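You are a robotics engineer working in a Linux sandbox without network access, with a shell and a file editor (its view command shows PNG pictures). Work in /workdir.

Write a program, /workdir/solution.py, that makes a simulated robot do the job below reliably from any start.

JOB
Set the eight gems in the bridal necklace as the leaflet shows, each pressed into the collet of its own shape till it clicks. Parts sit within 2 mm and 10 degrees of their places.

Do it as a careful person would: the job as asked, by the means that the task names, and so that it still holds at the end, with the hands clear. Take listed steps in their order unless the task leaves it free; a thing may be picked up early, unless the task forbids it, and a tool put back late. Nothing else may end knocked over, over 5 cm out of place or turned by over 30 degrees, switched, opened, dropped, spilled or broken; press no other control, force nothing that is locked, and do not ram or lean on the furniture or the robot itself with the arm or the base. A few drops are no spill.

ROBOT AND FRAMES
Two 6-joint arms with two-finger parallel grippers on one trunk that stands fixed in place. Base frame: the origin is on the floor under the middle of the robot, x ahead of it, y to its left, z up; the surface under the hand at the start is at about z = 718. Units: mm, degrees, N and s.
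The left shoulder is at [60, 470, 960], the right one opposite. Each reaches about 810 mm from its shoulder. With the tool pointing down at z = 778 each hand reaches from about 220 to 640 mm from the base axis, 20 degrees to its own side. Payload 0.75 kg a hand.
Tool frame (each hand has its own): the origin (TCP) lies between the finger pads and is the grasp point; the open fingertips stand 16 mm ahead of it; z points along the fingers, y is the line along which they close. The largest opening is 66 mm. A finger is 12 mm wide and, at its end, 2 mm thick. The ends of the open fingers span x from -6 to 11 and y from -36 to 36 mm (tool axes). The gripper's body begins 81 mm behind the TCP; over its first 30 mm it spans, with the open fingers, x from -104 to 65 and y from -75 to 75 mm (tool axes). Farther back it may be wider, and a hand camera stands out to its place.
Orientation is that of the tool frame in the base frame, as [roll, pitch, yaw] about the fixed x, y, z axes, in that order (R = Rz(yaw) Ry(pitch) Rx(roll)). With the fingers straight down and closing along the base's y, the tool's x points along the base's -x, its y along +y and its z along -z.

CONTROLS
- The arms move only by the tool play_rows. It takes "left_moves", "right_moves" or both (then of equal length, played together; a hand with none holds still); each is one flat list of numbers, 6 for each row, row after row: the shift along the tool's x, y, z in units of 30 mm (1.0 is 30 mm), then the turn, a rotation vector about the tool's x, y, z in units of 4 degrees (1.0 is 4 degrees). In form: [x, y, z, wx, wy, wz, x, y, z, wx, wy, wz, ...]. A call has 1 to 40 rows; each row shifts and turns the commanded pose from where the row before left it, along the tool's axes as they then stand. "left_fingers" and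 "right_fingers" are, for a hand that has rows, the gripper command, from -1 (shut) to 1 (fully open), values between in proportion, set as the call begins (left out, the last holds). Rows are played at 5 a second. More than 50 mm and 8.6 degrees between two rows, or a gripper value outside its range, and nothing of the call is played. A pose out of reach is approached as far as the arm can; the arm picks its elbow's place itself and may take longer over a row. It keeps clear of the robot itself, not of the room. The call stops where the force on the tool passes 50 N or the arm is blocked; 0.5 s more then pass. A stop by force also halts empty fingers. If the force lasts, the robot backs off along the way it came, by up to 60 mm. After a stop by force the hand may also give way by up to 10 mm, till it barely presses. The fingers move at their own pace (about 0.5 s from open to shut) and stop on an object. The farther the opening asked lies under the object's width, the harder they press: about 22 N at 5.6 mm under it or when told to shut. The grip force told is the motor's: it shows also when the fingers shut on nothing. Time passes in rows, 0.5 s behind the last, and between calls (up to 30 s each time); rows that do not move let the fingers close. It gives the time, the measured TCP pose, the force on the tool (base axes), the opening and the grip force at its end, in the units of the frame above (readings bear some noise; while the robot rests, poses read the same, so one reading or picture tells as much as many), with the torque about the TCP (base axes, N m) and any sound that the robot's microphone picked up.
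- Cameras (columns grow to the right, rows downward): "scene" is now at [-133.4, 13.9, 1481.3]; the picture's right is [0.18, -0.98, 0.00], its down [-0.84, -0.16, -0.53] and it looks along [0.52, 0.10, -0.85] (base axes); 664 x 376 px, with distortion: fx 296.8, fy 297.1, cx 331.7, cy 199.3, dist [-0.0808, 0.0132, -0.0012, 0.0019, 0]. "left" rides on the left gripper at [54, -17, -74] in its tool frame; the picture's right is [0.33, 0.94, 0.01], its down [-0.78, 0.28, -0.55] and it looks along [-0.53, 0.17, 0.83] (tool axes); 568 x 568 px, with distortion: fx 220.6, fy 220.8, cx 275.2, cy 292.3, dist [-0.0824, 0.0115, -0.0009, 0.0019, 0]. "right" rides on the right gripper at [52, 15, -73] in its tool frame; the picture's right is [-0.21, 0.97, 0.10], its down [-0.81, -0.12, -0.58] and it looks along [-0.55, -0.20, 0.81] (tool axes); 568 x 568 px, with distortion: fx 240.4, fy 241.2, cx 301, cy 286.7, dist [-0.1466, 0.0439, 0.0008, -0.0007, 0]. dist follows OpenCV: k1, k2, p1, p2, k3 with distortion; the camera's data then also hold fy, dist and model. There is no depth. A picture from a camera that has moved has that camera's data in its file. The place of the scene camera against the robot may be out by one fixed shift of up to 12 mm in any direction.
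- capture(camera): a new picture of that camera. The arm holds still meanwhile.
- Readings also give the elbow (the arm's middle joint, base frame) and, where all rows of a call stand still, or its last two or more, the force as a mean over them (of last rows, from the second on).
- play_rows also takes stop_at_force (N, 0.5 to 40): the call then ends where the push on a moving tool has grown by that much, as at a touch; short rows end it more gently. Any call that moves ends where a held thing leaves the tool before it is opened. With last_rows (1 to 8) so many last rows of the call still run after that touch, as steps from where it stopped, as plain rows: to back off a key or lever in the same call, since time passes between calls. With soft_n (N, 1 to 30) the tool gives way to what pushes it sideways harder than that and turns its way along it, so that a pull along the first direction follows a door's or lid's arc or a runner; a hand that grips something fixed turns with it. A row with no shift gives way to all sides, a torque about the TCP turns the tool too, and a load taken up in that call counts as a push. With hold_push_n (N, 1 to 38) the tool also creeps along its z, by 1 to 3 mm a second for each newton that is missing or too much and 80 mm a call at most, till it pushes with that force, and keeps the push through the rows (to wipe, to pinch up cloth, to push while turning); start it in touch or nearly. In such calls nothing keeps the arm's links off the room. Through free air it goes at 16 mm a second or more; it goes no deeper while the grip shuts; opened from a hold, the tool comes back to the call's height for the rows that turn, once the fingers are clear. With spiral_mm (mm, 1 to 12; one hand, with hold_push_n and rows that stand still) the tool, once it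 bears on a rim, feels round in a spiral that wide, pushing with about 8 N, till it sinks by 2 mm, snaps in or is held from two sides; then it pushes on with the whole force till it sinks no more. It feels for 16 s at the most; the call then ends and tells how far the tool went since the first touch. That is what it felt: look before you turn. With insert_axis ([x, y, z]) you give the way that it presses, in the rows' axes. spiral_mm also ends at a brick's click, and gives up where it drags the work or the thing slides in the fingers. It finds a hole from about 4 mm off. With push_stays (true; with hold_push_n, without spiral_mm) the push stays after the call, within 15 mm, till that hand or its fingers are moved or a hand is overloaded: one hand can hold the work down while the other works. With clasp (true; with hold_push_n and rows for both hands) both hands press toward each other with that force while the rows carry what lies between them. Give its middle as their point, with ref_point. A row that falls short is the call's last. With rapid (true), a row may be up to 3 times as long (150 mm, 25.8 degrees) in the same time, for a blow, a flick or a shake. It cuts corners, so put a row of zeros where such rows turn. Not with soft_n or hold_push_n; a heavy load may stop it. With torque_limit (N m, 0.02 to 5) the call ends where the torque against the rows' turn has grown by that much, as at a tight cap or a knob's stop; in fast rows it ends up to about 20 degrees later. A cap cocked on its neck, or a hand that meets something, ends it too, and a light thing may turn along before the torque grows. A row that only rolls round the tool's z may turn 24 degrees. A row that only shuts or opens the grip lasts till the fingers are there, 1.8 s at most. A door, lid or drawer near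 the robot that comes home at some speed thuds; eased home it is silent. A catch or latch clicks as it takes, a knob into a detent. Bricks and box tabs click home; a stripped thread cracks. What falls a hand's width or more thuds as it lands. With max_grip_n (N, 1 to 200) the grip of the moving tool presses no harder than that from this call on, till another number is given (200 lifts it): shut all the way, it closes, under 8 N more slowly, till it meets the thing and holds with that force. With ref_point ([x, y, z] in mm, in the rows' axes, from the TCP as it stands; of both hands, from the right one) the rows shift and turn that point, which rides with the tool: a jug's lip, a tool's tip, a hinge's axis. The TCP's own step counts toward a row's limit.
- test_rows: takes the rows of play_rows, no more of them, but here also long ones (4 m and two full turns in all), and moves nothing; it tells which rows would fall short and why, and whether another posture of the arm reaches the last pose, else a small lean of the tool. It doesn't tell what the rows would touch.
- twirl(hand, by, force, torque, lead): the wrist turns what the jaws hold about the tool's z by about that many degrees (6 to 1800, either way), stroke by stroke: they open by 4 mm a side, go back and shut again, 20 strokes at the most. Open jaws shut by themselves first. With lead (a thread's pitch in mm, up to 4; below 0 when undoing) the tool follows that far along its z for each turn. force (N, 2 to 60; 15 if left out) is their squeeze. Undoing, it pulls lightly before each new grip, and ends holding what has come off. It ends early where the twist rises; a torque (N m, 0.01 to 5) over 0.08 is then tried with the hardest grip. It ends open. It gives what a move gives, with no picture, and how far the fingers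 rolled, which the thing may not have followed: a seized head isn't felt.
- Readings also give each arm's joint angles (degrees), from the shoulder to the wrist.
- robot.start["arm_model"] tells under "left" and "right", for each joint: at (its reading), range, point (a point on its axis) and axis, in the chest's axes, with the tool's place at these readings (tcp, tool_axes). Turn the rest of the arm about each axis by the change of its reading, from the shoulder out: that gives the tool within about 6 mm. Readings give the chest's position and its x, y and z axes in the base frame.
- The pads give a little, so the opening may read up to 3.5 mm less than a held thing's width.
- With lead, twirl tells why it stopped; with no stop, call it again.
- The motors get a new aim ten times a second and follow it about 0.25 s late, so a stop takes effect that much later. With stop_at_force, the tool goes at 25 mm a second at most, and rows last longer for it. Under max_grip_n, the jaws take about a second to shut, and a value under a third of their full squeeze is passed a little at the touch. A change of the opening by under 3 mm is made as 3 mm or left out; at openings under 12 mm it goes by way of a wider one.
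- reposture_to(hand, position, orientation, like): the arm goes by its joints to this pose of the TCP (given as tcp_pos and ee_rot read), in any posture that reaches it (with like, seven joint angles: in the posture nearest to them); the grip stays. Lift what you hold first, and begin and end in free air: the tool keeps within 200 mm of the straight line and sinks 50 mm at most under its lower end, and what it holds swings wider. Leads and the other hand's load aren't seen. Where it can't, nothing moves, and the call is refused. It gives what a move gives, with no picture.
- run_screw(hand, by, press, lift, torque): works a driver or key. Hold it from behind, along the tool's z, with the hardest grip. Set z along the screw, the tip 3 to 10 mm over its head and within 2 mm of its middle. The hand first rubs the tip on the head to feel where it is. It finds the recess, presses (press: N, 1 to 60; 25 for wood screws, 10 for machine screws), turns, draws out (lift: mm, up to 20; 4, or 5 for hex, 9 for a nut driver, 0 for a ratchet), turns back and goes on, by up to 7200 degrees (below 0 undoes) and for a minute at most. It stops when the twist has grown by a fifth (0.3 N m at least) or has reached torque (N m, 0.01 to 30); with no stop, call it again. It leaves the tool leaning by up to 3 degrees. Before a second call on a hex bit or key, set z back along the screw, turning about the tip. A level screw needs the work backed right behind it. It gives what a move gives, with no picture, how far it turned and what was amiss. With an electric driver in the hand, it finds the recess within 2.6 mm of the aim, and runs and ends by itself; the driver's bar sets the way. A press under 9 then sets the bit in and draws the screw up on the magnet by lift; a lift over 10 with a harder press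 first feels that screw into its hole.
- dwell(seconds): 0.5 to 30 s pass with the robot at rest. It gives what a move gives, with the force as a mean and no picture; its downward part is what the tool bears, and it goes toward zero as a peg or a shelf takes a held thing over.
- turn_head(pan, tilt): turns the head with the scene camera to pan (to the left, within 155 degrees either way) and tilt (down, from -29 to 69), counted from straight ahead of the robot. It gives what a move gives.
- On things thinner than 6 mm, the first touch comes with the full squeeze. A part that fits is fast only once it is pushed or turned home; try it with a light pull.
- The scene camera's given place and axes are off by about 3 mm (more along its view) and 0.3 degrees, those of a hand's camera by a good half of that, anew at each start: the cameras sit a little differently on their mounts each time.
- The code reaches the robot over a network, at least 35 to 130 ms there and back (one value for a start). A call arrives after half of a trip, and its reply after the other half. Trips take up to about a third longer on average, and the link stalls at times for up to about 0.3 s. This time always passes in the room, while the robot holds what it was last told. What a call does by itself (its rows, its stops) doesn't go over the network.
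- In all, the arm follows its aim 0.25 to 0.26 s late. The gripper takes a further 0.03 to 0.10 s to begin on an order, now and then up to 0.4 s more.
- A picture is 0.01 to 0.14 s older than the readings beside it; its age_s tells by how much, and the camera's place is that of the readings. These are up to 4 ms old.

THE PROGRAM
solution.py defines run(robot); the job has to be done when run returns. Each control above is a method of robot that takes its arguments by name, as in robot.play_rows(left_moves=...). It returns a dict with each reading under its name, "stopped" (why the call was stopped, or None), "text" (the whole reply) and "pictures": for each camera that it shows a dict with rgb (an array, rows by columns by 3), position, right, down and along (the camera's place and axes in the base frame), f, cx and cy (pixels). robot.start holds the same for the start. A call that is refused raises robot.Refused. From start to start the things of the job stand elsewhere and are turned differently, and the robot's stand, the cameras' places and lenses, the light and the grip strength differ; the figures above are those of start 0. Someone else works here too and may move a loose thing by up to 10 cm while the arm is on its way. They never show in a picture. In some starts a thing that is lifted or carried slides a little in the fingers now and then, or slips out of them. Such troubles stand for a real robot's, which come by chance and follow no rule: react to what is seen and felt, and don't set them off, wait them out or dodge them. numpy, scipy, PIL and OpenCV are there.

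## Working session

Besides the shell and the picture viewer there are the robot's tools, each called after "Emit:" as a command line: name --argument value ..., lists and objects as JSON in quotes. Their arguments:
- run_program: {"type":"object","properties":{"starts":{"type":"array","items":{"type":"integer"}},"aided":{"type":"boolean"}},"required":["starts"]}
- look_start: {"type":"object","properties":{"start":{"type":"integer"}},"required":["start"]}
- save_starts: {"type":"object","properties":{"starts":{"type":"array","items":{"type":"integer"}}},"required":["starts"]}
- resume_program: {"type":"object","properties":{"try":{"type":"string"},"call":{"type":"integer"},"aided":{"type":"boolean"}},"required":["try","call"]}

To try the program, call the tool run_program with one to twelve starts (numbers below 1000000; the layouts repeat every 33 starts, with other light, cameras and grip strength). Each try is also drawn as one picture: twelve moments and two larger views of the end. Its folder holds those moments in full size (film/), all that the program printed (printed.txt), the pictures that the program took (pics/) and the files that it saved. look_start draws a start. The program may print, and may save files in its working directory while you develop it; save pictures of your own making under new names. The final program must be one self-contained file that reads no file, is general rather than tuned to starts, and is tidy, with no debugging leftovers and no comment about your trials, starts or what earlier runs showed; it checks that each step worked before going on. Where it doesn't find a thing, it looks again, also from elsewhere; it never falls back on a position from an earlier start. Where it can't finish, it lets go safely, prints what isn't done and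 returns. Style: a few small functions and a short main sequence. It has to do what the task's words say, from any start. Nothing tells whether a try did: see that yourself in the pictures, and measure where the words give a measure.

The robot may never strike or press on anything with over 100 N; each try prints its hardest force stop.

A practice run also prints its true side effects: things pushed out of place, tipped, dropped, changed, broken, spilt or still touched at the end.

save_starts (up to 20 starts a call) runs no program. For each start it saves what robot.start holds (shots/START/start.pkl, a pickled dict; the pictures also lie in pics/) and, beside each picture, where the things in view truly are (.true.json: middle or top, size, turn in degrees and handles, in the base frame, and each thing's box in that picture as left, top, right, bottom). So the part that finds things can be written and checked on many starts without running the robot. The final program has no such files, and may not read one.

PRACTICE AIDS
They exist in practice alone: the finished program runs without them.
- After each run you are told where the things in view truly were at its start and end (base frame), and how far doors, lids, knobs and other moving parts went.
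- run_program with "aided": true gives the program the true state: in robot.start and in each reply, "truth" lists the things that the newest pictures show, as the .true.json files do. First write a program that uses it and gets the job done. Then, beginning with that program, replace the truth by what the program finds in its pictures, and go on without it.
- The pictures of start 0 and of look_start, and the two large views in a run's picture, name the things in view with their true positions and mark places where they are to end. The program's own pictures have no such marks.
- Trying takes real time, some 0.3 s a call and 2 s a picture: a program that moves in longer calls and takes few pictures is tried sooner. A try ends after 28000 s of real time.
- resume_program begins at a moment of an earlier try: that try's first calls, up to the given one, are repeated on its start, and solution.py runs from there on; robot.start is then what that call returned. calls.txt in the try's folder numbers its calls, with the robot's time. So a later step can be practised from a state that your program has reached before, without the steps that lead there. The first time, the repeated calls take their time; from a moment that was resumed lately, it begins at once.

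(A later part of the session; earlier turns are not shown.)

```bash
cd /workdir && sed -n 1,420p solution.py
```

```text
"""Sets the eight gems of the bridal necklace, guided by the hand cameras.

The parts are modelled in the units of a setting block that is 250 wide; their
true size is measured at each start. Poses are 4 x 4 matrices, angles degrees.
"""
import copy
import itertools
import re
from collections import namedtuple

import cv2
import numpy as np
from scipy import ndimage
from scipy.optimize import least_squares, linear_sum_assignment
from scipy.spatial.transform import Rotation
from scipy.stats import circmean

inv, norm = np.linalg.inv, np.linalg.norm


class Trouble(Exception):
    """A step did not work out."""


class Missing(Exception):
    """A thing is not to be seen from anywhere."""


# ---------------------------------------------------------------- geometry

def rot(vector):
    return Rotation.from_rotvec(vector, degrees=True).as_matrix()


def rotvec(pose):
    return Rotation.from_matrix(pose[:3, :3]).as_rotvec(degrees=True)


def frame(place=(0, 0, 0), axes=np.eye(3)):
    pose = np.eye(4)
    pose[:3, :3], pose[:3, 3] = axes, place
    return pose


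def flat(x, y, z=0.0, yaw=0.0):
    return frame((x, y, z), rot((0, 0, yaw)))


def raised(pose, height):
    return flat(0, 0, height) @ pose


def nudged(pose, change):
    return pose @ frame(change[:3], rot(change[3:6]))


def apart(a, b):
    return norm(a[:2, 3] - b[:2, 3])


def yaw_of(pose):
    return np.degrees(np.arctan2(pose[1, 0], pose[0, 0]))


def scaled(pose, factor):
    return frame(pose[:3, 3] * factor, pose[:3, :3])


def apply(pose, points):
    return np.asarray(points) @ pose[:3, :3].T + pose[:3, 3]


def unit(vectors):
    return vectors / (norm(vectors, axis=-1, keepdims=True) + 1e-12)


def wrap(angle, period=360):
    return (angle + period / 2) % period - period / 2


def at_height(points, z):
    return np.c_[points, np.full(len(points), z)]


def arc(radius, angles, centre=(0, 0)):
    return radius * np.c_[np.cos(np.radians(angles)), np.sin(np.radians(angles))] + centre


def grown(outline, margin):
    """An anticlockwise polygon with each side moved outward by margin."""
    along = unit(np.roll(outline, -1, 0) - outline)
    out = np.c_[along[:, 1], -along[:, 0]]
    before = np.roll(out, 1, 0)
    return outline + margin * (out + before) / (1 + (out * before).sum(1))[:, None]


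def along_sides(corners, spacing, closed=True):
    """Points on the sides of a polygon, each with the normal to its left."""
    rows = []
    for a, b in list(zip(corners, np.roll(corners, -1, 0)))[:None if closed else -1]:
        count = max(1, int(norm(b - a) / spacing))
        dx, dy = unit(b - a)
        rows += [[*(a + (b - a) * (i + 1) / (count + 1)), -dy, dx] for i in range(count)]
    return np.array(rows)


def box(xs, ys, zs):
    return np.array(list(itertools.product(xs, ys, zs)), float)


def mirrored(right_half):
    return np.r_[right_half, right_half[::-1] * [-1, 1]]


# ---------------------------------------------------------------- the parts

# repeat: the turn after which the gem looks the same; grips: the directions across which the fingers
# can hold it, each with a cost (the first is also the axis that it is tilted about); sides: the direction
# and tilt of each side that it can lie on; waist: the middle of its widest part; seats: its collets;
# tilt: 0 if it lies upright, 90 on its edge, 180 upside down.
Kind = namedtuple("Kind", "name colour outline repeat grips sides waist seats tilt", defaults=[0])

DROP = np.insert(mirrored(np.array([(4.04, -15.75), (9.43, -11.28), (10.87, -4.31), (7.45, 4.82)])), 4, (0, 15.75), 0)
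SQUARE = mirrored(np.array([(6.5, -9.5), (9.5, -6.5), (9.5, 6.5), (6.5, 9.5)]))
TWELVE = arc(1, np.arange(12) * 30)

# In the order of the leaflet's steps.
KINDS = [
    Kind("oval", "red", TWELVE * (14.7, 10.5), 180, {0: 0.5, 90: 0}, [(-11, 90), (11, 90)], (0, 0), [(0, -31.1)]),
    Kind("drop", "green", DROP, 360, {0: 0, 90: 2, 180: 0, 270: 2}, [(0, 90), (-110, 90), (110, 90)],
         (0, -3.8), [(0, -75.85)]),
    Kind("round", "white", TWELVE * 10.2, 30, {15: 0, 0: 6}, [(15, 90)], (0, 0), [(-39, -21.35), (39, -21.35)]),
    Kind("square", "red", SQUARE, 90, {0: 0, 45: 3}, [(0, 90)], (0, 0), [(-66.3, 1.95), (66.3, 1.95)]),
    Kind("small round", "green", TWELVE * 8, 30, {15: 0, 0: 6}, [(15, 90), (15, 136)],
         (0, 0), [(-80.55, 31.75), (80.55, 31.75)]),
]
GEM_RINGS = [(0, 0.92), (2.4, 1), (8.3, 1), (10.6, 0.82), (12.2, 0.5)]  # height, share of the outline
GILT_Z, WAIST_Z, TOP_Z = 2.4, 5.4, 12.2  # of a gem: where its gilt back ends, the middle of its sides, its table
BLOCK = np.array([(125, 112.5), (-125, 112.5), (-125, -112.5), (125, -112.5)])
BLOCK_SIDE = np.r_[arc(3, [-75, -50, -25, 0], (-3, 3)), arc(3, [0, 25, 50], (-3, 19)),
                   arc(1.5, [45, 65, 85], (-5.5, 24.5))]  # outward offset, height
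VELVET_Z, PLATE_Z, RIM_Z, PLAY = 26, 27.6, 31.5, 1.03
LOOSE_Z = 29.1  # of a gem that lies in its collet but is not pressed home
COLLAR = np.r_[arc(97.55, np.linspace(179.2, 360.8, 61), (0, 46.9)),
               arc(68.2, np.linspace(353.5, 186.5, 51), (0, 57.1))]
PENDANT = grown(KINDS[1].outline, 6.28) + KINDS[1].seats[0]
HOLES = [grown(kind.outline, PLAY) + seat for kind in KINDS for seat in kind.seats]
PEARLS = at_height(mirrored(arc(np.polyval([-0.00168, 0.0516, 100.41], np.arange(27))[:, None],
                                np.polyval([-0.00274, 3.223, -82.01], np.arange(27)), (0, 46.75))), 28.45)

# Corners of one finger in the tool's axes, from its tip up, with y counted outward from its pad.
FINGER = np.concatenate([box(xs, (0, thick), [z]) for z, xs, thick in
                         [(16, (-1.7, 9), 0.66), (-14, (-5, 15.3), 12.7), (-42, (-9, 24), 23), (-81, (-13, 37), 25)]])
KNUCKLE = np.array([-11, 18, -9])
TIP = np.array([3.6, 0, 16])
HOUSING = np.r_[box((-104, -60), (-21, 21), (-96, -125)), box((-30, 37), (-75, 75), (-81, -111))]
GUARD = box((-30, 37), (-75, 75), [-48])  # the robot keeps this much below the housing clear of itself
CAMERA = box((-13, 13), (-13, 13), (-25, 6))  # round its lens
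STAND = np.array([173, 837])  # the hands keep ahead of this x or above this z
STAND_EDGE = [box((100, STAND[0]), (y, y + 80), (770, STAND[1])) for y in range(-560, 560, 80)]
DOWN = np.diag([-1.0, 1, -1])


def is_round(kind):
    return kind.repeat == 30


def hinge(kind):
    return next(iter(kind.grips))


def tilted(kind, angle):
    return frame(axes=rot(angle * rot((0, 0, hinge(kind)))[:, 0]))


def gem_rings(kind):
    middle = 0.58 * kind.outline.mean(0)
    return np.array([at_height(middle + (kind.outline - middle) * share, z) for z, share in GEM_RINGS])


def attitude(kind):
    """The gem's own axes in those of the place that it lies on."""
    pose = tilted(kind, kind.tilt) @ flat(0, 0, -WAIST_Z)
    return raised(pose, -apply(pose, gem_rings(kind))[..., 2].min())


def gem_corners(kind):
    """The corners of the part that stands out in a picture: the stone, the whole gem or its gilt back."""
    rings = gem_rings(kind)
    return apply(attitude(kind), np.concatenate({0: rings[1:], 180: rings[:2]}.get(kind.tilt, rings)))


def upright(kind):
    return next(other for other in KINDS if other.name == kind.name)


def on_side(kind, direction, tilt):
    return upright(kind)._replace(tilt=tilt, grips={direction: 0, direction + 180: 0}, repeat=360, waist=(0, 0))


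def tipped(kind):
    return on_side(kind, hinge(kind), kind.tilt - 90)


def fallen(kind):
    """The other ways that an upright kind of gem may lie."""
    grips = {hinge(kind): 0, hinge(kind) + 180: 0}
    upside_down = kind._replace(tilt=180, grips=grips, colour="gold", waist=np.negative(kind.waist))
    return [upside_down] + [on_side(kind, *side) for side in kind.sides]


def tipping(kind):
    """The turn that takes a gem a quarter turn nearer to upright; it falls the last bit."""
    return tilted(kind, 3) @ attitude(tipped(kind)) @ inv(attitude(kind))


def finger_corners(gap, corners=FINGER):
    return [(corners + (0, gap / 2, 0)) * (1, side, 1) for side in (1, -1)]


# ---------------------------------------------------------------- pictures

class View:
    """One picture with its lens; `free` marks the pixels that nothing hides."""

    def __init__(self, picture):
        self.rgb = cv2.GaussianBlur(np.asarray(picture["rgb"], np.float32), (0, 0), 0.6)
        self.focal = np.array([picture["f"], picture.get("fy", picture["f"])])
        self.centre = np.array([picture["cx"], picture["cy"]])
        self.dist = np.array(picture.get("dist", np.zeros(5)), float)
        axes = np.array([picture["right"], picture["down"], picture["along"]]).T
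        self.read = frame(picture["position"], Rotation.from_matrix(axes).as_matrix())
        self.free = np.zeros(self.rgb.shape[:2], np.float32)
        self.free[3:-3, 3:-3] = 1
        self.place, self.has_block = self.read, False

    def pixels(self, pose, points):
        """Where the points of a body show, given its pose in the camera's axes."""
        c = apply(pose, points)
        depth = np.maximum(c[..., 2], np.hypot(c[..., 0], c[..., 1]) / 3 + 1e-6)
        x, y = c[..., 0] / depth, c[..., 1] / depth
        k1, k2, p1, p2, k3 = self.dist
        r = np.minimum(x * x + y * y, 3.5)
        g = 1 + r * (k1 + r * (k2 + r * k3))
        return np.stack([x * g + 2 * p1 * x * y + p2 * (r + 2 * x * x),
                         y * g + 2 * p2 * x * y + p1 * (r + 2 * y * y)], -1) * self.focal + self.centre

    def shows(self, pose, points):
        c = apply(pose, points)
        ahead = np.hypot(c[..., 0], c[..., 1]) < 1.75 * c[..., 2]
        return ahead & (sample(self.free, self.pixels(pose, points)) > 0.99)

    def covered(self, pose, corners, margin=0):
        """The pixels that a convex body covers."""
        between = [corners * t + corners[:, None] * (1 - t) for t in (0.2, 0.5)]
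        pixels = self.pixels(pose, np.reshape(between, (-1, 3)))
        hull = cv2.convexHull(pixels.round().astype(np.int32))
        mask = cv2.fillConvexPoly(np.zeros(self.free.shape, np.uint8), hull, 1)
        return cv2.polylines(mask, [hull], True, 1, 2 * margin + 1) > 0

    def hide(self, pose, corners, margin=3):
        self.free[self.covered(pose, corners, margin)] = 0

    def from_above(self, pose, xs, ys, z):
        """The colours on a level grid of a body, and which of them are in view."""
        grid = np.stack([*np.meshgrid(xs, ys), np.full((len(ys), len(xs)), z)], -1)
        return sample(self.rgb, self.pixels(pose, grid)), self.shows(pose, grid)


def sample(image, pixels):
    grid = np.asarray(pixels, np.float32)
    grid = grid.reshape(len(grid) if grid.ndim > 1 else 1, -1, 2)
    values = cv2.remap(image, grid, None, cv2.INTER_LINEAR, borderMode=cv2.BORDER_REPLICATE)
    return values.reshape(np.shape(pixels)[:-1] + image.shape[2:])


def peak_offset(before, peak, after):
    return np.clip(0.5 * (before - after) / np.minimum(before - 2 * peak + after, -1e-9), -1, 1)


def strongest(response, steps, least):
    """For each row the place of its best peak, nearer ones favoured, and its strength."""
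    inner = response[:, 1:-1]
    peaks = inner * (inner >= response[:, :-2]) * (inner > response[:, 2:]) * (inner > least)
    best = (peaks / (1 + 2 * (steps[1:-1] / steps[-1]) ** 2)).argmax(1)
    rows = np.arange(len(best))
    fine = peak_offset(*(response[rows, best + i] for i in range(3)))
    return steps[best + 1] + fine * (steps[1] - steps[0]), peaks[rows, best]


def picture_normals(view, pose, points, tangents, sides):
    """Pixels of edge points and the normals there that point to the given side."""
    pixels = view.pixels(pose, points)
    along = unit(view.pixels(pose, points + 0.1 * tangents) - pixels)
    normals = np.c_[along[:, 1], -along[:, 0]]
    towards = ((view.pixels(pose, points + 0.1 * sides) - pixels) * normals).sum(1)
    return pixels, normals * np.sign(towards)[:, None]


def robust_fit(misfit, spreads, tolerance, start=None):
    """Gauss-Newton with Cauchy weights; spreads are the prior sizes of the unknowns."""
    spreads = np.asarray(spreads, float)
    x = np.zeros(len(spreads)) if start is None else np.array(start, float)
    error = misfit(x)
    slopes = np.array([(misfit(x + step) - error) / 1e-3 for step in 1e-3 * np.eye(len(x))]).T
    prior, change = (tolerance / spreads) ** 2, np.zeros(len(x))
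    for width in tolerance * np.array([4, 3, 2, 1.5, 1, 1, 1, 1]):
        weighted = slopes.T / (1 + ((error + slopes @ change) / width) ** 2)
        change = -np.linalg.solve(weighted @ slopes + np.diag(prior), weighted @ error + prior * x)
    return x + change


def correlate(image, pattern):
    return cv2.matchTemplate(np.float32(image), np.float32(pattern), cv2.TM_CCORR)


def masked_match(image, valid, pattern, inside):
    """Correlation of a pattern with the valid pixels, less where few of them overlap."""
    def total(a, b):
        return correlate(a * valid, b * inside)

    count = np.maximum(total(1, 1), 1)
    a, b = total(image, 1), total(1, pattern)
    spread = (total(image ** 2, 1) - a * a / count + 1) * (total(1, pattern ** 2) - b * b / count + 1)
    correlation = (total(image, pattern) - a * b / count) / np.sqrt(np.maximum(spread, 1))
    return correlation * (count / inside.sum()) ** 0.3


def outline_of(view, pose, corners, count=64):
    """Points spread along the outline of a convex body, their pixels and outward normals."""
    seen = view.pixels(pose, corners)
    a = cv2.convexHull(np.float32(seen), returnPoints=False).ravel()
    b = np.roll(a, -1)
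    walked = np.r_[0, np.cumsum(norm(seen[b] - seen[a], axis=1))]
    side, share = np.divmod(np.interp((np.arange(count) + 0.5) / count, walked / walked[-1],
                                      np.arange(len(walked))), 1)
    a, b = a[side.astype(int)], b[side.astype(int)]
    points = corners[a] + share[:, None] * (corners[b] - corners[a])
    return points, view.pixels(pose, points), unit(seen[b] - seen[a])[:, ::-1] * (1, -1)


def fit_outline(view, image, bodies, guess, spreads, reaches, least):
    """Fits convex bodies that are brighter in the image than what is round them.

    spreads: how far they may be shifted along and turned about their own axes.
    Gives their pose in the camera's axes and the share of the outline that agrees.
    """
    x = np.zeros(7)  # shift, turn, and by how many pixels the outline looks thinner
    for reach in reaches:
        pose = nudged(guess, x)
        points, pixels, normals = map(np.concatenate, zip(*(outline_of(view, pose, b) for b in bodies)))
        visible = view.shows(pose, points)
        steps = np.arange(-reach, reach + 0.01, 0.5)
        profiles = sample(image, pixels[:, None] + steps[:, None] * normals[:, None])
        offsets, fall = strongest(-ndimage.gaussian_filter1d(profiles, 1, order=1, mode="nearest"), steps, least)
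        found, edges = visible & (fall > 0), pixels + offsets[:, None] * normals

        def misfit(x):
            return (((view.pixels(nudged(guess, x), points) - edges) * normals).sum(1) - x[6])[found]

        x = robust_fit(misfit, np.divide([*spreads, 0.5], 3), max(0.4, reach / 5), x)
    return nudged(guess, x), (abs(misfit(x)) < 0.7).sum() / max(visible.sum(), len(points) / 3)


# ---------------------------------------------------------------- seeing the block

GOLD_EDGES = np.concatenate(
    [at_height(along_sides(outline, 3.5), PLATE_Z) for outline in (COLLAR, PENDANT)]
    + [at_height(along_sides(hole[::-1], 2.3), RIM_Z) for hole in HOLES])
BLOCK_EDGES = along_sides(BLOCK[::-1].astype(float), 7)


def block_pattern(yaw, size, cell):
    """The brightness of the block from above, and which cells belong to it."""
    half = int(195 / cell)
    pattern = np.zeros((2 * half + 1,) * 2, np.uint8)
    layers = [(grown(BLOCK, 12), 250), (BLOCK, 20), (COLLAR, 220), (PENDANT, 220)]
    for outline, shade in layers + [(hole, 70) for hole in HOLES]:
        corners = apply(flat(0, 0, 0, yaw), at_height(outline, 0))[:, :2] * size / cell + half
        cv2.fillPoly(pattern, [(corners * 16).round().astype(np.int32)], shade, shift=4)
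    return cv2.GaussianBlur(pattern / 200, (0, 0), 0.8), pattern > 0


def detail(image, valid, width):
    """An image less most of its local mean."""
    weight = cv2.GaussianBlur(np.float32(valid), (0, 0), width) + 1e-3
    mean = cv2.GaussianBlur(np.float32(image * valid), (0, 0), width) / weight
    return image - 0.8 * mean - 0.2 * image[valid].mean()


def search_block(view, guess, shift, yaws, cell):
    """The pose near a guess at which the block's pattern matches best."""
    steps = np.arange(-int((195 + shift) / cell), int((195 + shift) / cell) + 1) * cell
    colours, valid = view.from_above(guess, steps, steps, PLATE_Z)
    if not valid.any():
        return guess
    image = detail(np.log(colours[..., 1] + 15), valid, 14 / cell)
    tries = []
    for yaw, size in itertools.product(yaws, (0.92, 0.96, 1, 1.04, 1.08)):
        pattern, inside = block_pattern(yaw, size, cell)
        score = masked_match(image, valid, detail(pattern, inside, 14 / cell), inside)
        _, best, _, place = cv2.minMaxLoc(score)
        tries.append((best, *((np.array(place) - len(score) // 2) * cell), yaw, size))
    _, x, y, yaw, size = max(tries)
    return scaled(guess @ flat(x, y, PLATE_Z, yaw), 1 / size) @ flat(0, 0, -PLATE_Z)


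def block_edges(pose, sharp_only):
    """Points on the block's edges as this pose shows them, and their brighter sides."""
    eye = inv(pose)[:3, 3]
    gold = GOLD_EDGES
    if sharp_only:
        gold = gold[((eye[:2] - gold[:, :2]) * gold[:, 2:4]).sum(1) > -0.05 * eye[2]]
    outside = ((eye[:2] - BLOCK_EDGES[:, :2]) * BLOCK_EDGES[:, 2:]).sum(1)
    rim = BLOCK_SIDE[((BLOCK_SIDE[:, 0] - outside[:, None]) / (eye[2] - BLOCK_SIDE[:, 1])).argmax(1)]
    outline = np.c_[BLOCK_EDGES[:, :2] + rim[:, :1] * BLOCK_EDGES[:, 2:], rim[:, 1]]
    return np.r_[gold[:, [0, 1, 4]], outline], at_height(np.r_[gold[:, 2:4], BLOCK_EDGES[:, 2:]], 0)


def find_pearls(view, pose):
```

Emit:
run_program --starts '[734974,858476,901697,936848,951676,779761,45351,190207,627652,240738]'

```text
start 734974: the program ran to its end; ended at 646 s after 376 calls; force stops 0; side effects: none; picture: runs/044_start734974/film.png
truly, at the start (base frame, mm): oval gem middle [482.0, 223.0, 730.0], turned 38.0 degrees; drop gem middle [234.0, -264.0, 730.0], turned -149.0 degrees; round gem middle [522.0, 126.0, 730.0], turned -53.0 degrees; round gem middle [286.0, -339.0, 730.0], turned -13.0 degrees; square gem middle [625.0, 203.0, 730.0], turned 175.0 degrees; square gem middle [411.0, 130.0, 730.0], turned -172.0 degrees; small round gem middle [562.0, -213.0, 730.0], turned 50.0 degrees; small round gem middle [392.0, -234.0, 730.0], turned 105.0 degrees; necklace setting block middle [434.0, -66.0, 740.0], turned -100.0 degrees; scrap tray middle [624.0, 409.0, 737.0], turned -158.0 degrees; leaflet middle [743.0, -131.0, 865.0], turned -92.0 degrees
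truly, at the end (base frame, mm): oval gem middle [404.0, -63.0, 759.0], turned -99.0 degrees; drop gem middle [359.0, -54.0, 759.0], turned -101.0 degrees; round gem middle [421.0, -25.0, 759.0], turned -72.0 degrees; round gem middle [406.0, -104.0, 759.0], turned 141.0 degrees; square gem middle [425.0, -136.0, 759.0], turned -10.0 degrees; square gem middle [450.0, -2.0, 759.0], turned 80.0 degrees; small round gem middle [452.0, -156.0, 759.0], turned -131.0 degrees; small round gem middle [483.0, 6.0, 759.0], turned -5.0 degrees; necklace setting block middle [435.0, -69.0, 740.0], turned -101.0 degrees; scrap tray middle [624.0, 409.0, 737.0], turned -158.0 degrees
All eight gems are set.

start 858476: the program ran to its end; ended at 753 s after 430 calls; force stops 0; side effects: none; picture: runs/044_start858476/film.png
truly, at the start (base frame, mm): oval gem middle [450.0, 295.0, 719.0], turned -30.0 degrees; drop gem middle [595.0, 38.0, 719.0], turned -160.0 degrees; round gem middle [606.0, -163.0, 719.0], turned -76.0 degrees; round gem middle [608.0, -58.0, 719.0], turned -74.0 degrees; square gem middle [413.0, -220.0, 719.0], turned -158.0 degrees; square gem middle [376.0, 191.0, 719.0], turned 131.0 degrees; small round gem middle [570.0, -238.0, 719.0], turned 76.0 degrees; small round gem middle [475.0, 191.0, 719.0], turned 65.0 degrees; necklace setting block middle [451.0, -39.0, 729.0], turned -85.0 degrees
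truly, at the end (base frame, mm): oval gem middle [424.0, -42.0, 748.0], turned 96.0 degrees; drop gem middle [377.0, -45.0, 748.0], turned -85.0 degrees; round gem middle [438.0, -82.0, 748.0], turned -56.0 degrees; round gem middle [432.0, 0.0, 748.0], turned -115.0 degrees; square gem middle [464.0, -109.0, 748.0], turned -176.0 degrees; square gem middle [454.0, 30.0, 748.0], turned -176.0 degrees; small round gem middle [497.0, -122.0, 748.0], turned 90.0 degrees; small round gem middle [484.0, 47.0, 748.0], turned 95.0 degrees; scrap tray middle [436.0, 473.0, 725.0], turned -65.0 degrees; stained dial middle [322.0, 715.0, 751.0], turned -51.0 degrees; onyx clock case middle [317.0, 711.0, 745.0], turned -51.0 degrees
All eight gems are set.

start 901697: the program ran to its end; ended at 503 s after 295 calls; force stops 0; side effects: none; picture: runs/044_start901697/film.png
truly, at the start (base frame, mm): oval gem middle [340.0, 236.0, 732.0], turned 173.0 degrees; drop gem middle [526.0, 90.0, 732.0], turned -141.0 degrees; round gem middle [470.0, -229.0, 732.0], turned 82.0 degrees; round gem middle [478.0, 117.0, 732.0], turned -78.0 degrees; square gem middle [552.0, -70.0, 732.0], turned -26.0 degrees; square gem middle [383.0, -254.0, 732.0], turned -107.0 degrees; small round gem middle [322.0, -276.0, 732.0], turned 95.0 degrees; small round gem middle [254.0, 30.0, 732.0], turned 26.0 degrees; necklace setting block middle [394.0, -62.0, 741.0], turned -87.0 degrees; leaflet middle [727.0, -80.0, 865.0], turned -90.0 degrees
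truly, at the end (base frame, mm): oval gem middle [366.0, -63.0, 758.0], turned -86.0 degrees; drop gem middle [323.0, -66.0, 758.0], turned -87.0 degrees; round gem middle [377.0, -99.0, 758.0], turned -116.0 degrees; round gem middle [373.0, -26.0, 758.0], turned -116.0 degrees; square gem middle [393.0, 1.0, 758.0], turned -87.0 degrees; square gem middle [401.0, -124.0, 758.0], turned -178.0 degrees; small round gem middle [421.0, 16.0, 758.0], turned -175.0 degrees; small round gem middle [430.0, -136.0, 758.0], turned 36.0 degrees; scrap tray middle [474.0, 441.0, 739.0], turned -56.0 degrees; knurled dome nut middle [300.0, 658.0, 791.0], turned -94.0 degrees; minute hand middle [320.0, 657.0, 781.0], turned -94.0 degrees; hour hand middle [312.0, 658.0, 772.0], turned -94.0 degrees; knurled ring nut middle [300.0, 658.0, 763.0], turned -94.0 degrees; stained dial middle [300.0, 658.0, 764.0], turned -94.0 degrees; onyx clock case middle [294.0, 659.0, 758.0], turned -94.0 degrees; necklace setting block middle [395.0, -61.0, 741.0], turned -87.0 degrees
All eight gems are set.

start 936848: the program ran to its end; ended at 561 s after 335 calls; force stops 0; side effects: none; picture: runs/044_start936848/film.png
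truly, at the start (base frame, mm): oval gem middle [523.0, 36.0, 727.0], turned -6.0 degrees; drop gem middle [440.0, -368.0, 727.0], turned -1.0 degrees; round gem middle [391.0, 175.0, 727.0], turned 48.0 degrees; round gem middle [276.0, -376.0, 727.0], turned 150.0 degrees; square gem middle [271.0, 55.0, 727.0], turned 87.0 degrees; square gem middle [389.0, -309.0, 727.0], turned 53.0 degrees; small round gem middle [455.0, 44.0, 727.0], turned -36.0 degrees; small round gem middle [481.0, -360.0, 727.0], turned 167.0 degrees; necklace setting block middle [398.0, -153.0, 736.0], turned -98.0 degrees; scrap tray middle [591.0, 327.0, 735.0], turned -122.0 degrees
truly, at the end (base frame, mm): oval gem middle [370.0, -143.0, 755.0], turned -98.0 degrees; drop gem middle [325.0, -135.0, 755.0], turned -101.0 degrees; round gem middle [386.0, -106.0, 755.0], turned 82.0 degrees; round gem middle [373.0, -183.0, 755.0], turned -158.0 degrees; square gem middle [392.0, -214.0, 755.0], turned 79.0 degrees; square gem middle [413.0, -82.0, 755.0], turned 81.0 degrees; small round gem middle [446.0, -73.0, 755.0], turned -11.0 degrees; necklace setting block middle [400.0, -148.0, 736.0], turned -99.0 degrees; onyx clock case middle [483.0, 625.0, 750.0], turned -58.0 degrees; scrap tray middle [591.0, 327.0, 735.0], turned -122.0 degrees
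All eight gems are set.

start 951676: the program ran to its end; ended at 662 s after 360 calls; force stops 0; side effects: none; picture: runs/044_start951676/film.png
truly, at the start (base frame, mm): oval gem middle [358.0, 110.0, 728.0], turned -14.0 degrees; drop gem middle [459.0, 136.0, 728.0], turned -80.0 degrees; round gem middle [428.0, 80.0, 728.0], turned 173.0 degrees; round gem middle [307.0, -372.0, 728.0], turned 96.0 degrees; square gem middle [414.0, -289.0, 728.0], turned -121.0 degrees; square gem middle [458.0, -279.0, 728.0], turned -42.0 degrees; small round gem middle [481.0, 86.0, 728.0], turned 89.0 degrees; necklace setting block middle [394.0, -94.0, 738.0], turned -104.0 degrees; leaflet middle [718.0, -277.0, 863.0], turned -105.0 degrees; scrap tray middle [546.0, 364.0, 735.0], turned -144.0 degrees
truly, at the end (base frame, mm): oval gem middle [361.0, -85.0, 758.0], turned 75.0 degrees; drop gem middle [315.0, -74.0, 758.0], turned -103.0 degrees; round gem middle [381.0, -48.0, 758.0], turned -104.0 degrees; round gem middle [362.0, -128.0, 758.0], turned -104.0 degrees; square gem middle [412.0, -26.0, 758.0], turned 166.0 degrees; square gem middle [379.0, -162.0, 758.0], turned 167.0 degrees; small round gem middle [406.0, -184.0, 758.0], turned -72.0 degrees; small round gem middle [447.0, -19.0, 758.0], turned -12.0 degrees; necklace setting block middle [393.0, -93.0, 738.0], turned -104.0 degrees; scrap tray middle [546.0, 364.0, 735.0], turned -144.0 degrees
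All eight gems are set.

start 779761: the program ran to its end; ended at 1091 s after 551 calls; force stops 1, the hardest at 50 N; side effects: none; picture: runs/044_start779761/film.png
truly, at the start (base frame, mm): oval gem middle [294.0, 245.0, 729.0], turned 151.0 degrees; drop gem middle [443.0, 213.0, 729.0], turned -98.0 degrees; round gem middle [562.0, 256.0, 729.0], turned 32.0 degrees; square gem middle [498.0, -225.0, 729.0], turned -47.0 degrees; small round gem middle [530.0, -141.0, 729.0], turned 88.0 degrees; scrap tray middle [449.0, 525.0, 737.0], turned -121.0 degrees; necklace setting block middle [451.0, 64.0, 739.0], turned -81.0 degrees
truly, at the end (base frame, mm): oval gem middle [419.0, 61.0, 757.0], turned 96.0 degrees; drop gem middle [375.0, 54.0, 757.0], turned -81.0 degrees; round gem middle [422.0, 101.0, 757.0], turned 130.0 degrees; round gem middle [435.0, 25.0, 757.0], turned 129.0 degrees; square gem middle [462.0, 2.0, 757.0], turned 100.0 degrees; square gem middle [440.0, 131.0, 757.0], turned -171.0 degrees; small round gem middle [467.0, 150.0, 757.0], turned 69.0 degrees; small round gem middle [494.0, -7.0, 757.0], turned -172.0 degrees; scrap tray middle [449.0, 525.0, 737.0], turned -121.0 degrees; necklace setting block middle [449.0, 66.0, 739.0], turned -80.0 degrees
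All eight gems are set.

start 45351: the program ran to its end; ended at 722 s after 428 calls; force stops 0; side effects: none; picture: runs/044_start45351/film.png
truly, at the start (base frame, mm): oval gem middle [293.0, 282.0, 723.0], turned -40.0 degrees; drop gem middle [298.0, 142.0, 723.0], turned -154.0 degrees; round gem middle [524.0, 77.0, 723.0], turned -130.0 degrees; round gem middle [427.0, 125.0, 723.0], turned -22.0 degrees; square gem middle [330.0, -305.0, 723.0], turned -2.0 degrees; square gem middle [516.0, -301.0, 723.0], turned 133.0 degrees; small round gem middle [259.0, -236.0, 723.0], turned 70.0 degrees; small round gem middle [389.0, 253.0, 723.0], turned -94.0 degrees; necklace setting block middle [411.0, -65.0, 732.0], turned -71.0 degrees; leaflet middle [727.0, -69.0, 847.0], turned -83.0 degrees
truly, at the end (base frame, mm): oval gem middle [383.0, -62.0, 750.0], turned 108.0 degrees; drop gem middle [342.0, -76.0, 750.0], turned -73.0 degrees; round gem middle [380.0, -23.0, 750.0], turned -103.0 degrees; round gem middle [404.0, -95.0, 750.0], turned -131.0 degrees; square gem middle [434.0, -113.0, 750.0], turned 19.0 degrees; square gem middle [393.0, 10.0, 750.0], turned 107.0 degrees; small round gem middle [466.0, -117.0, 750.0], turned -16.0 degrees; small round gem middle [417.0, 32.0, 750.0], turned 20.0 degrees; scrap tray middle [377.0, 494.0, 731.0], turned -85.0 degrees; onyx clock case middle [292.0, 726.0, 750.0], turned -93.0 degrees; necklace setting block middle [412.0, -52.0, 732.0], turned -72.0 degrees
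All eight gems are set.

start 190207: the program ran to its end; ended at 636 s after 367 calls; force stops 0; side effects: none; picture: runs/044_start190207/film.png
truly, at the start (base frame, mm): oval gem middle [462.0, 175.0, 724.0], turned -98.0 degrees; drop gem middle [405.0, 288.0, 724.0], turned 45.0 degrees; round gem middle [257.0, 198.0, 724.0], turned -117.0 degrees; round gem middle [282.0, -271.0, 724.0], turned 9.0 degrees; square gem middle [292.0, -232.0, 724.0], turned -121.0 degrees; square gem middle [304.0, 309.0, 724.0], turned -109.0 degrees; small round gem middle [376.0, -183.0, 724.0], turned 101.0 degrees; small round gem middle [350.0, -276.0, 724.0], turned -71.0 degrees; necklace setting block middle [369.0, 5.0, 734.0], turned -96.0 degrees; leaflet middle [732.0, -139.0, 845.0], turned -94.0 degrees
truly, at the end (base frame, mm): oval gem middle [337.0, 12.0, 754.0], turned -93.0 degrees; drop gem middle [290.0, 17.0, 754.0], turned -96.0 degrees; round gem middle [352.0, 52.0, 754.0], turned 24.0 degrees; round gem middle [343.0, -30.0, 754.0], turned 117.0 degrees; square gem middle [364.0, -61.0, 754.0], turned -96.0 degrees; square gem middle [379.0, 78.0, 754.0], turned -96.0 degrees; small round gem middle [394.0, -80.0, 754.0], turned -126.0 degrees; small round gem middle [412.0, 90.0, 754.0], turned -154.0 degrees; scrap tray middle [426.0, 496.0, 732.0], turned -118.0 degrees
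All eight gems are set.

start 627652: the program ran to its end; ended at 643 s after 350 calls; force stops 0; side effects: none; picture: runs/044_start627652/film.png
truly, at the start (base frame, mm): oval gem middle [472.0, -145.0, 719.0], turned 171.0 degrees; drop gem middle [476.0, 185.0, 719.0], turned 171.0 degrees; round gem middle [462.0, -223.0, 719.0], turned -99.0 degrees; round gem middle [552.0, 300.0, 719.0], turned -80.0 degrees; square gem middle [304.0, -181.0, 719.0], turned -170.0 degrees; square gem middle [353.0, -271.0, 719.0], turned 72.0 degrees; small round gem middle [433.0, 249.0, 719.0], turned 87.0 degrees; small round gem middle [415.0, 370.0, 719.0], turned 91.0 degrees; necklace setting block middle [425.0, 19.0, 728.0], turned -90.0 degrees; leaflet middle [751.0, 35.0, 855.0], turned -95.0 degrees
truly, at the end (base frame, mm): oval gem middle [395.0, 19.0, 745.0], turned 92.0 degrees; drop gem middle [352.0, 20.0, 745.0], turned -90.0 degrees; round gem middle [404.0, -18.0, 745.0], turned -30.0 degrees; round gem middle [404.0, 57.0, 745.0], turned 91.0 degrees; square gem middle [426.0, -44.0, 745.0], turned -1.0 degrees; square gem middle [426.0, 83.0, 745.0], turned -178.0 degrees; small round gem middle [455.0, 96.0, 745.0], turned -121.0 degrees; small round gem middle [454.0, -57.0, 745.0], turned 119.0 degrees; scrap tray middle [565.0, 514.0, 727.0], turned -131.0 degrees
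All eight gems are set.

start 240738: the program ran to its end; ended at 824 s after 448 calls; force stops 0; side effects: none; picture: runs/044_start240738/film.png
truly, at the start (base frame, mm): oval gem middle [630.0, 131.0, 716.0], turned 100.0 degrees; drop gem middle [554.0, 91.0, 716.0], turned -20.0 degrees; round gem middle [363.0, -261.0, 716.0], turned 74.0 degrees; round gem middle [524.0, -239.0, 716.0], turned -57.0 degrees; square gem middle [438.0, -356.0, 716.0], turned 62.0 degrees; square gem middle [415.0, 254.0, 716.0], turned 89.0 degrees; small round gem middle [312.0, -285.0, 716.0], turned 161.0 degrees; small round gem middle [462.0, 159.0, 716.0], turned 2.0 degrees; necklace setting block middle [443.0, -86.0, 725.0], turned -67.0 degrees
truly, at the end (base frame, mm): oval gem middle [420.0, -94.0, 742.0], turned 113.0 degrees; drop gem middle [382.0, -110.0, 742.0], turned -68.0 degrees; round gem middle [443.0, -124.0, 742.0], turned 142.0 degrees; round gem middle [414.0, -57.0, 742.0], turned -156.0 degrees; square gem middle [472.0, -139.0, 742.0], turned 24.0 degrees; square gem middle [424.0, -26.0, 742.0], turned -67.0 degrees; small round gem middle [445.0, -3.0, 742.0], turned -97.0 degrees; necklace setting block middle [447.0, -83.0, 725.0], turned -67.0 degrees; scrap tray middle [573.0, 383.0, 726.0], turned -52.0 degrees
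All eight gems are set.
```

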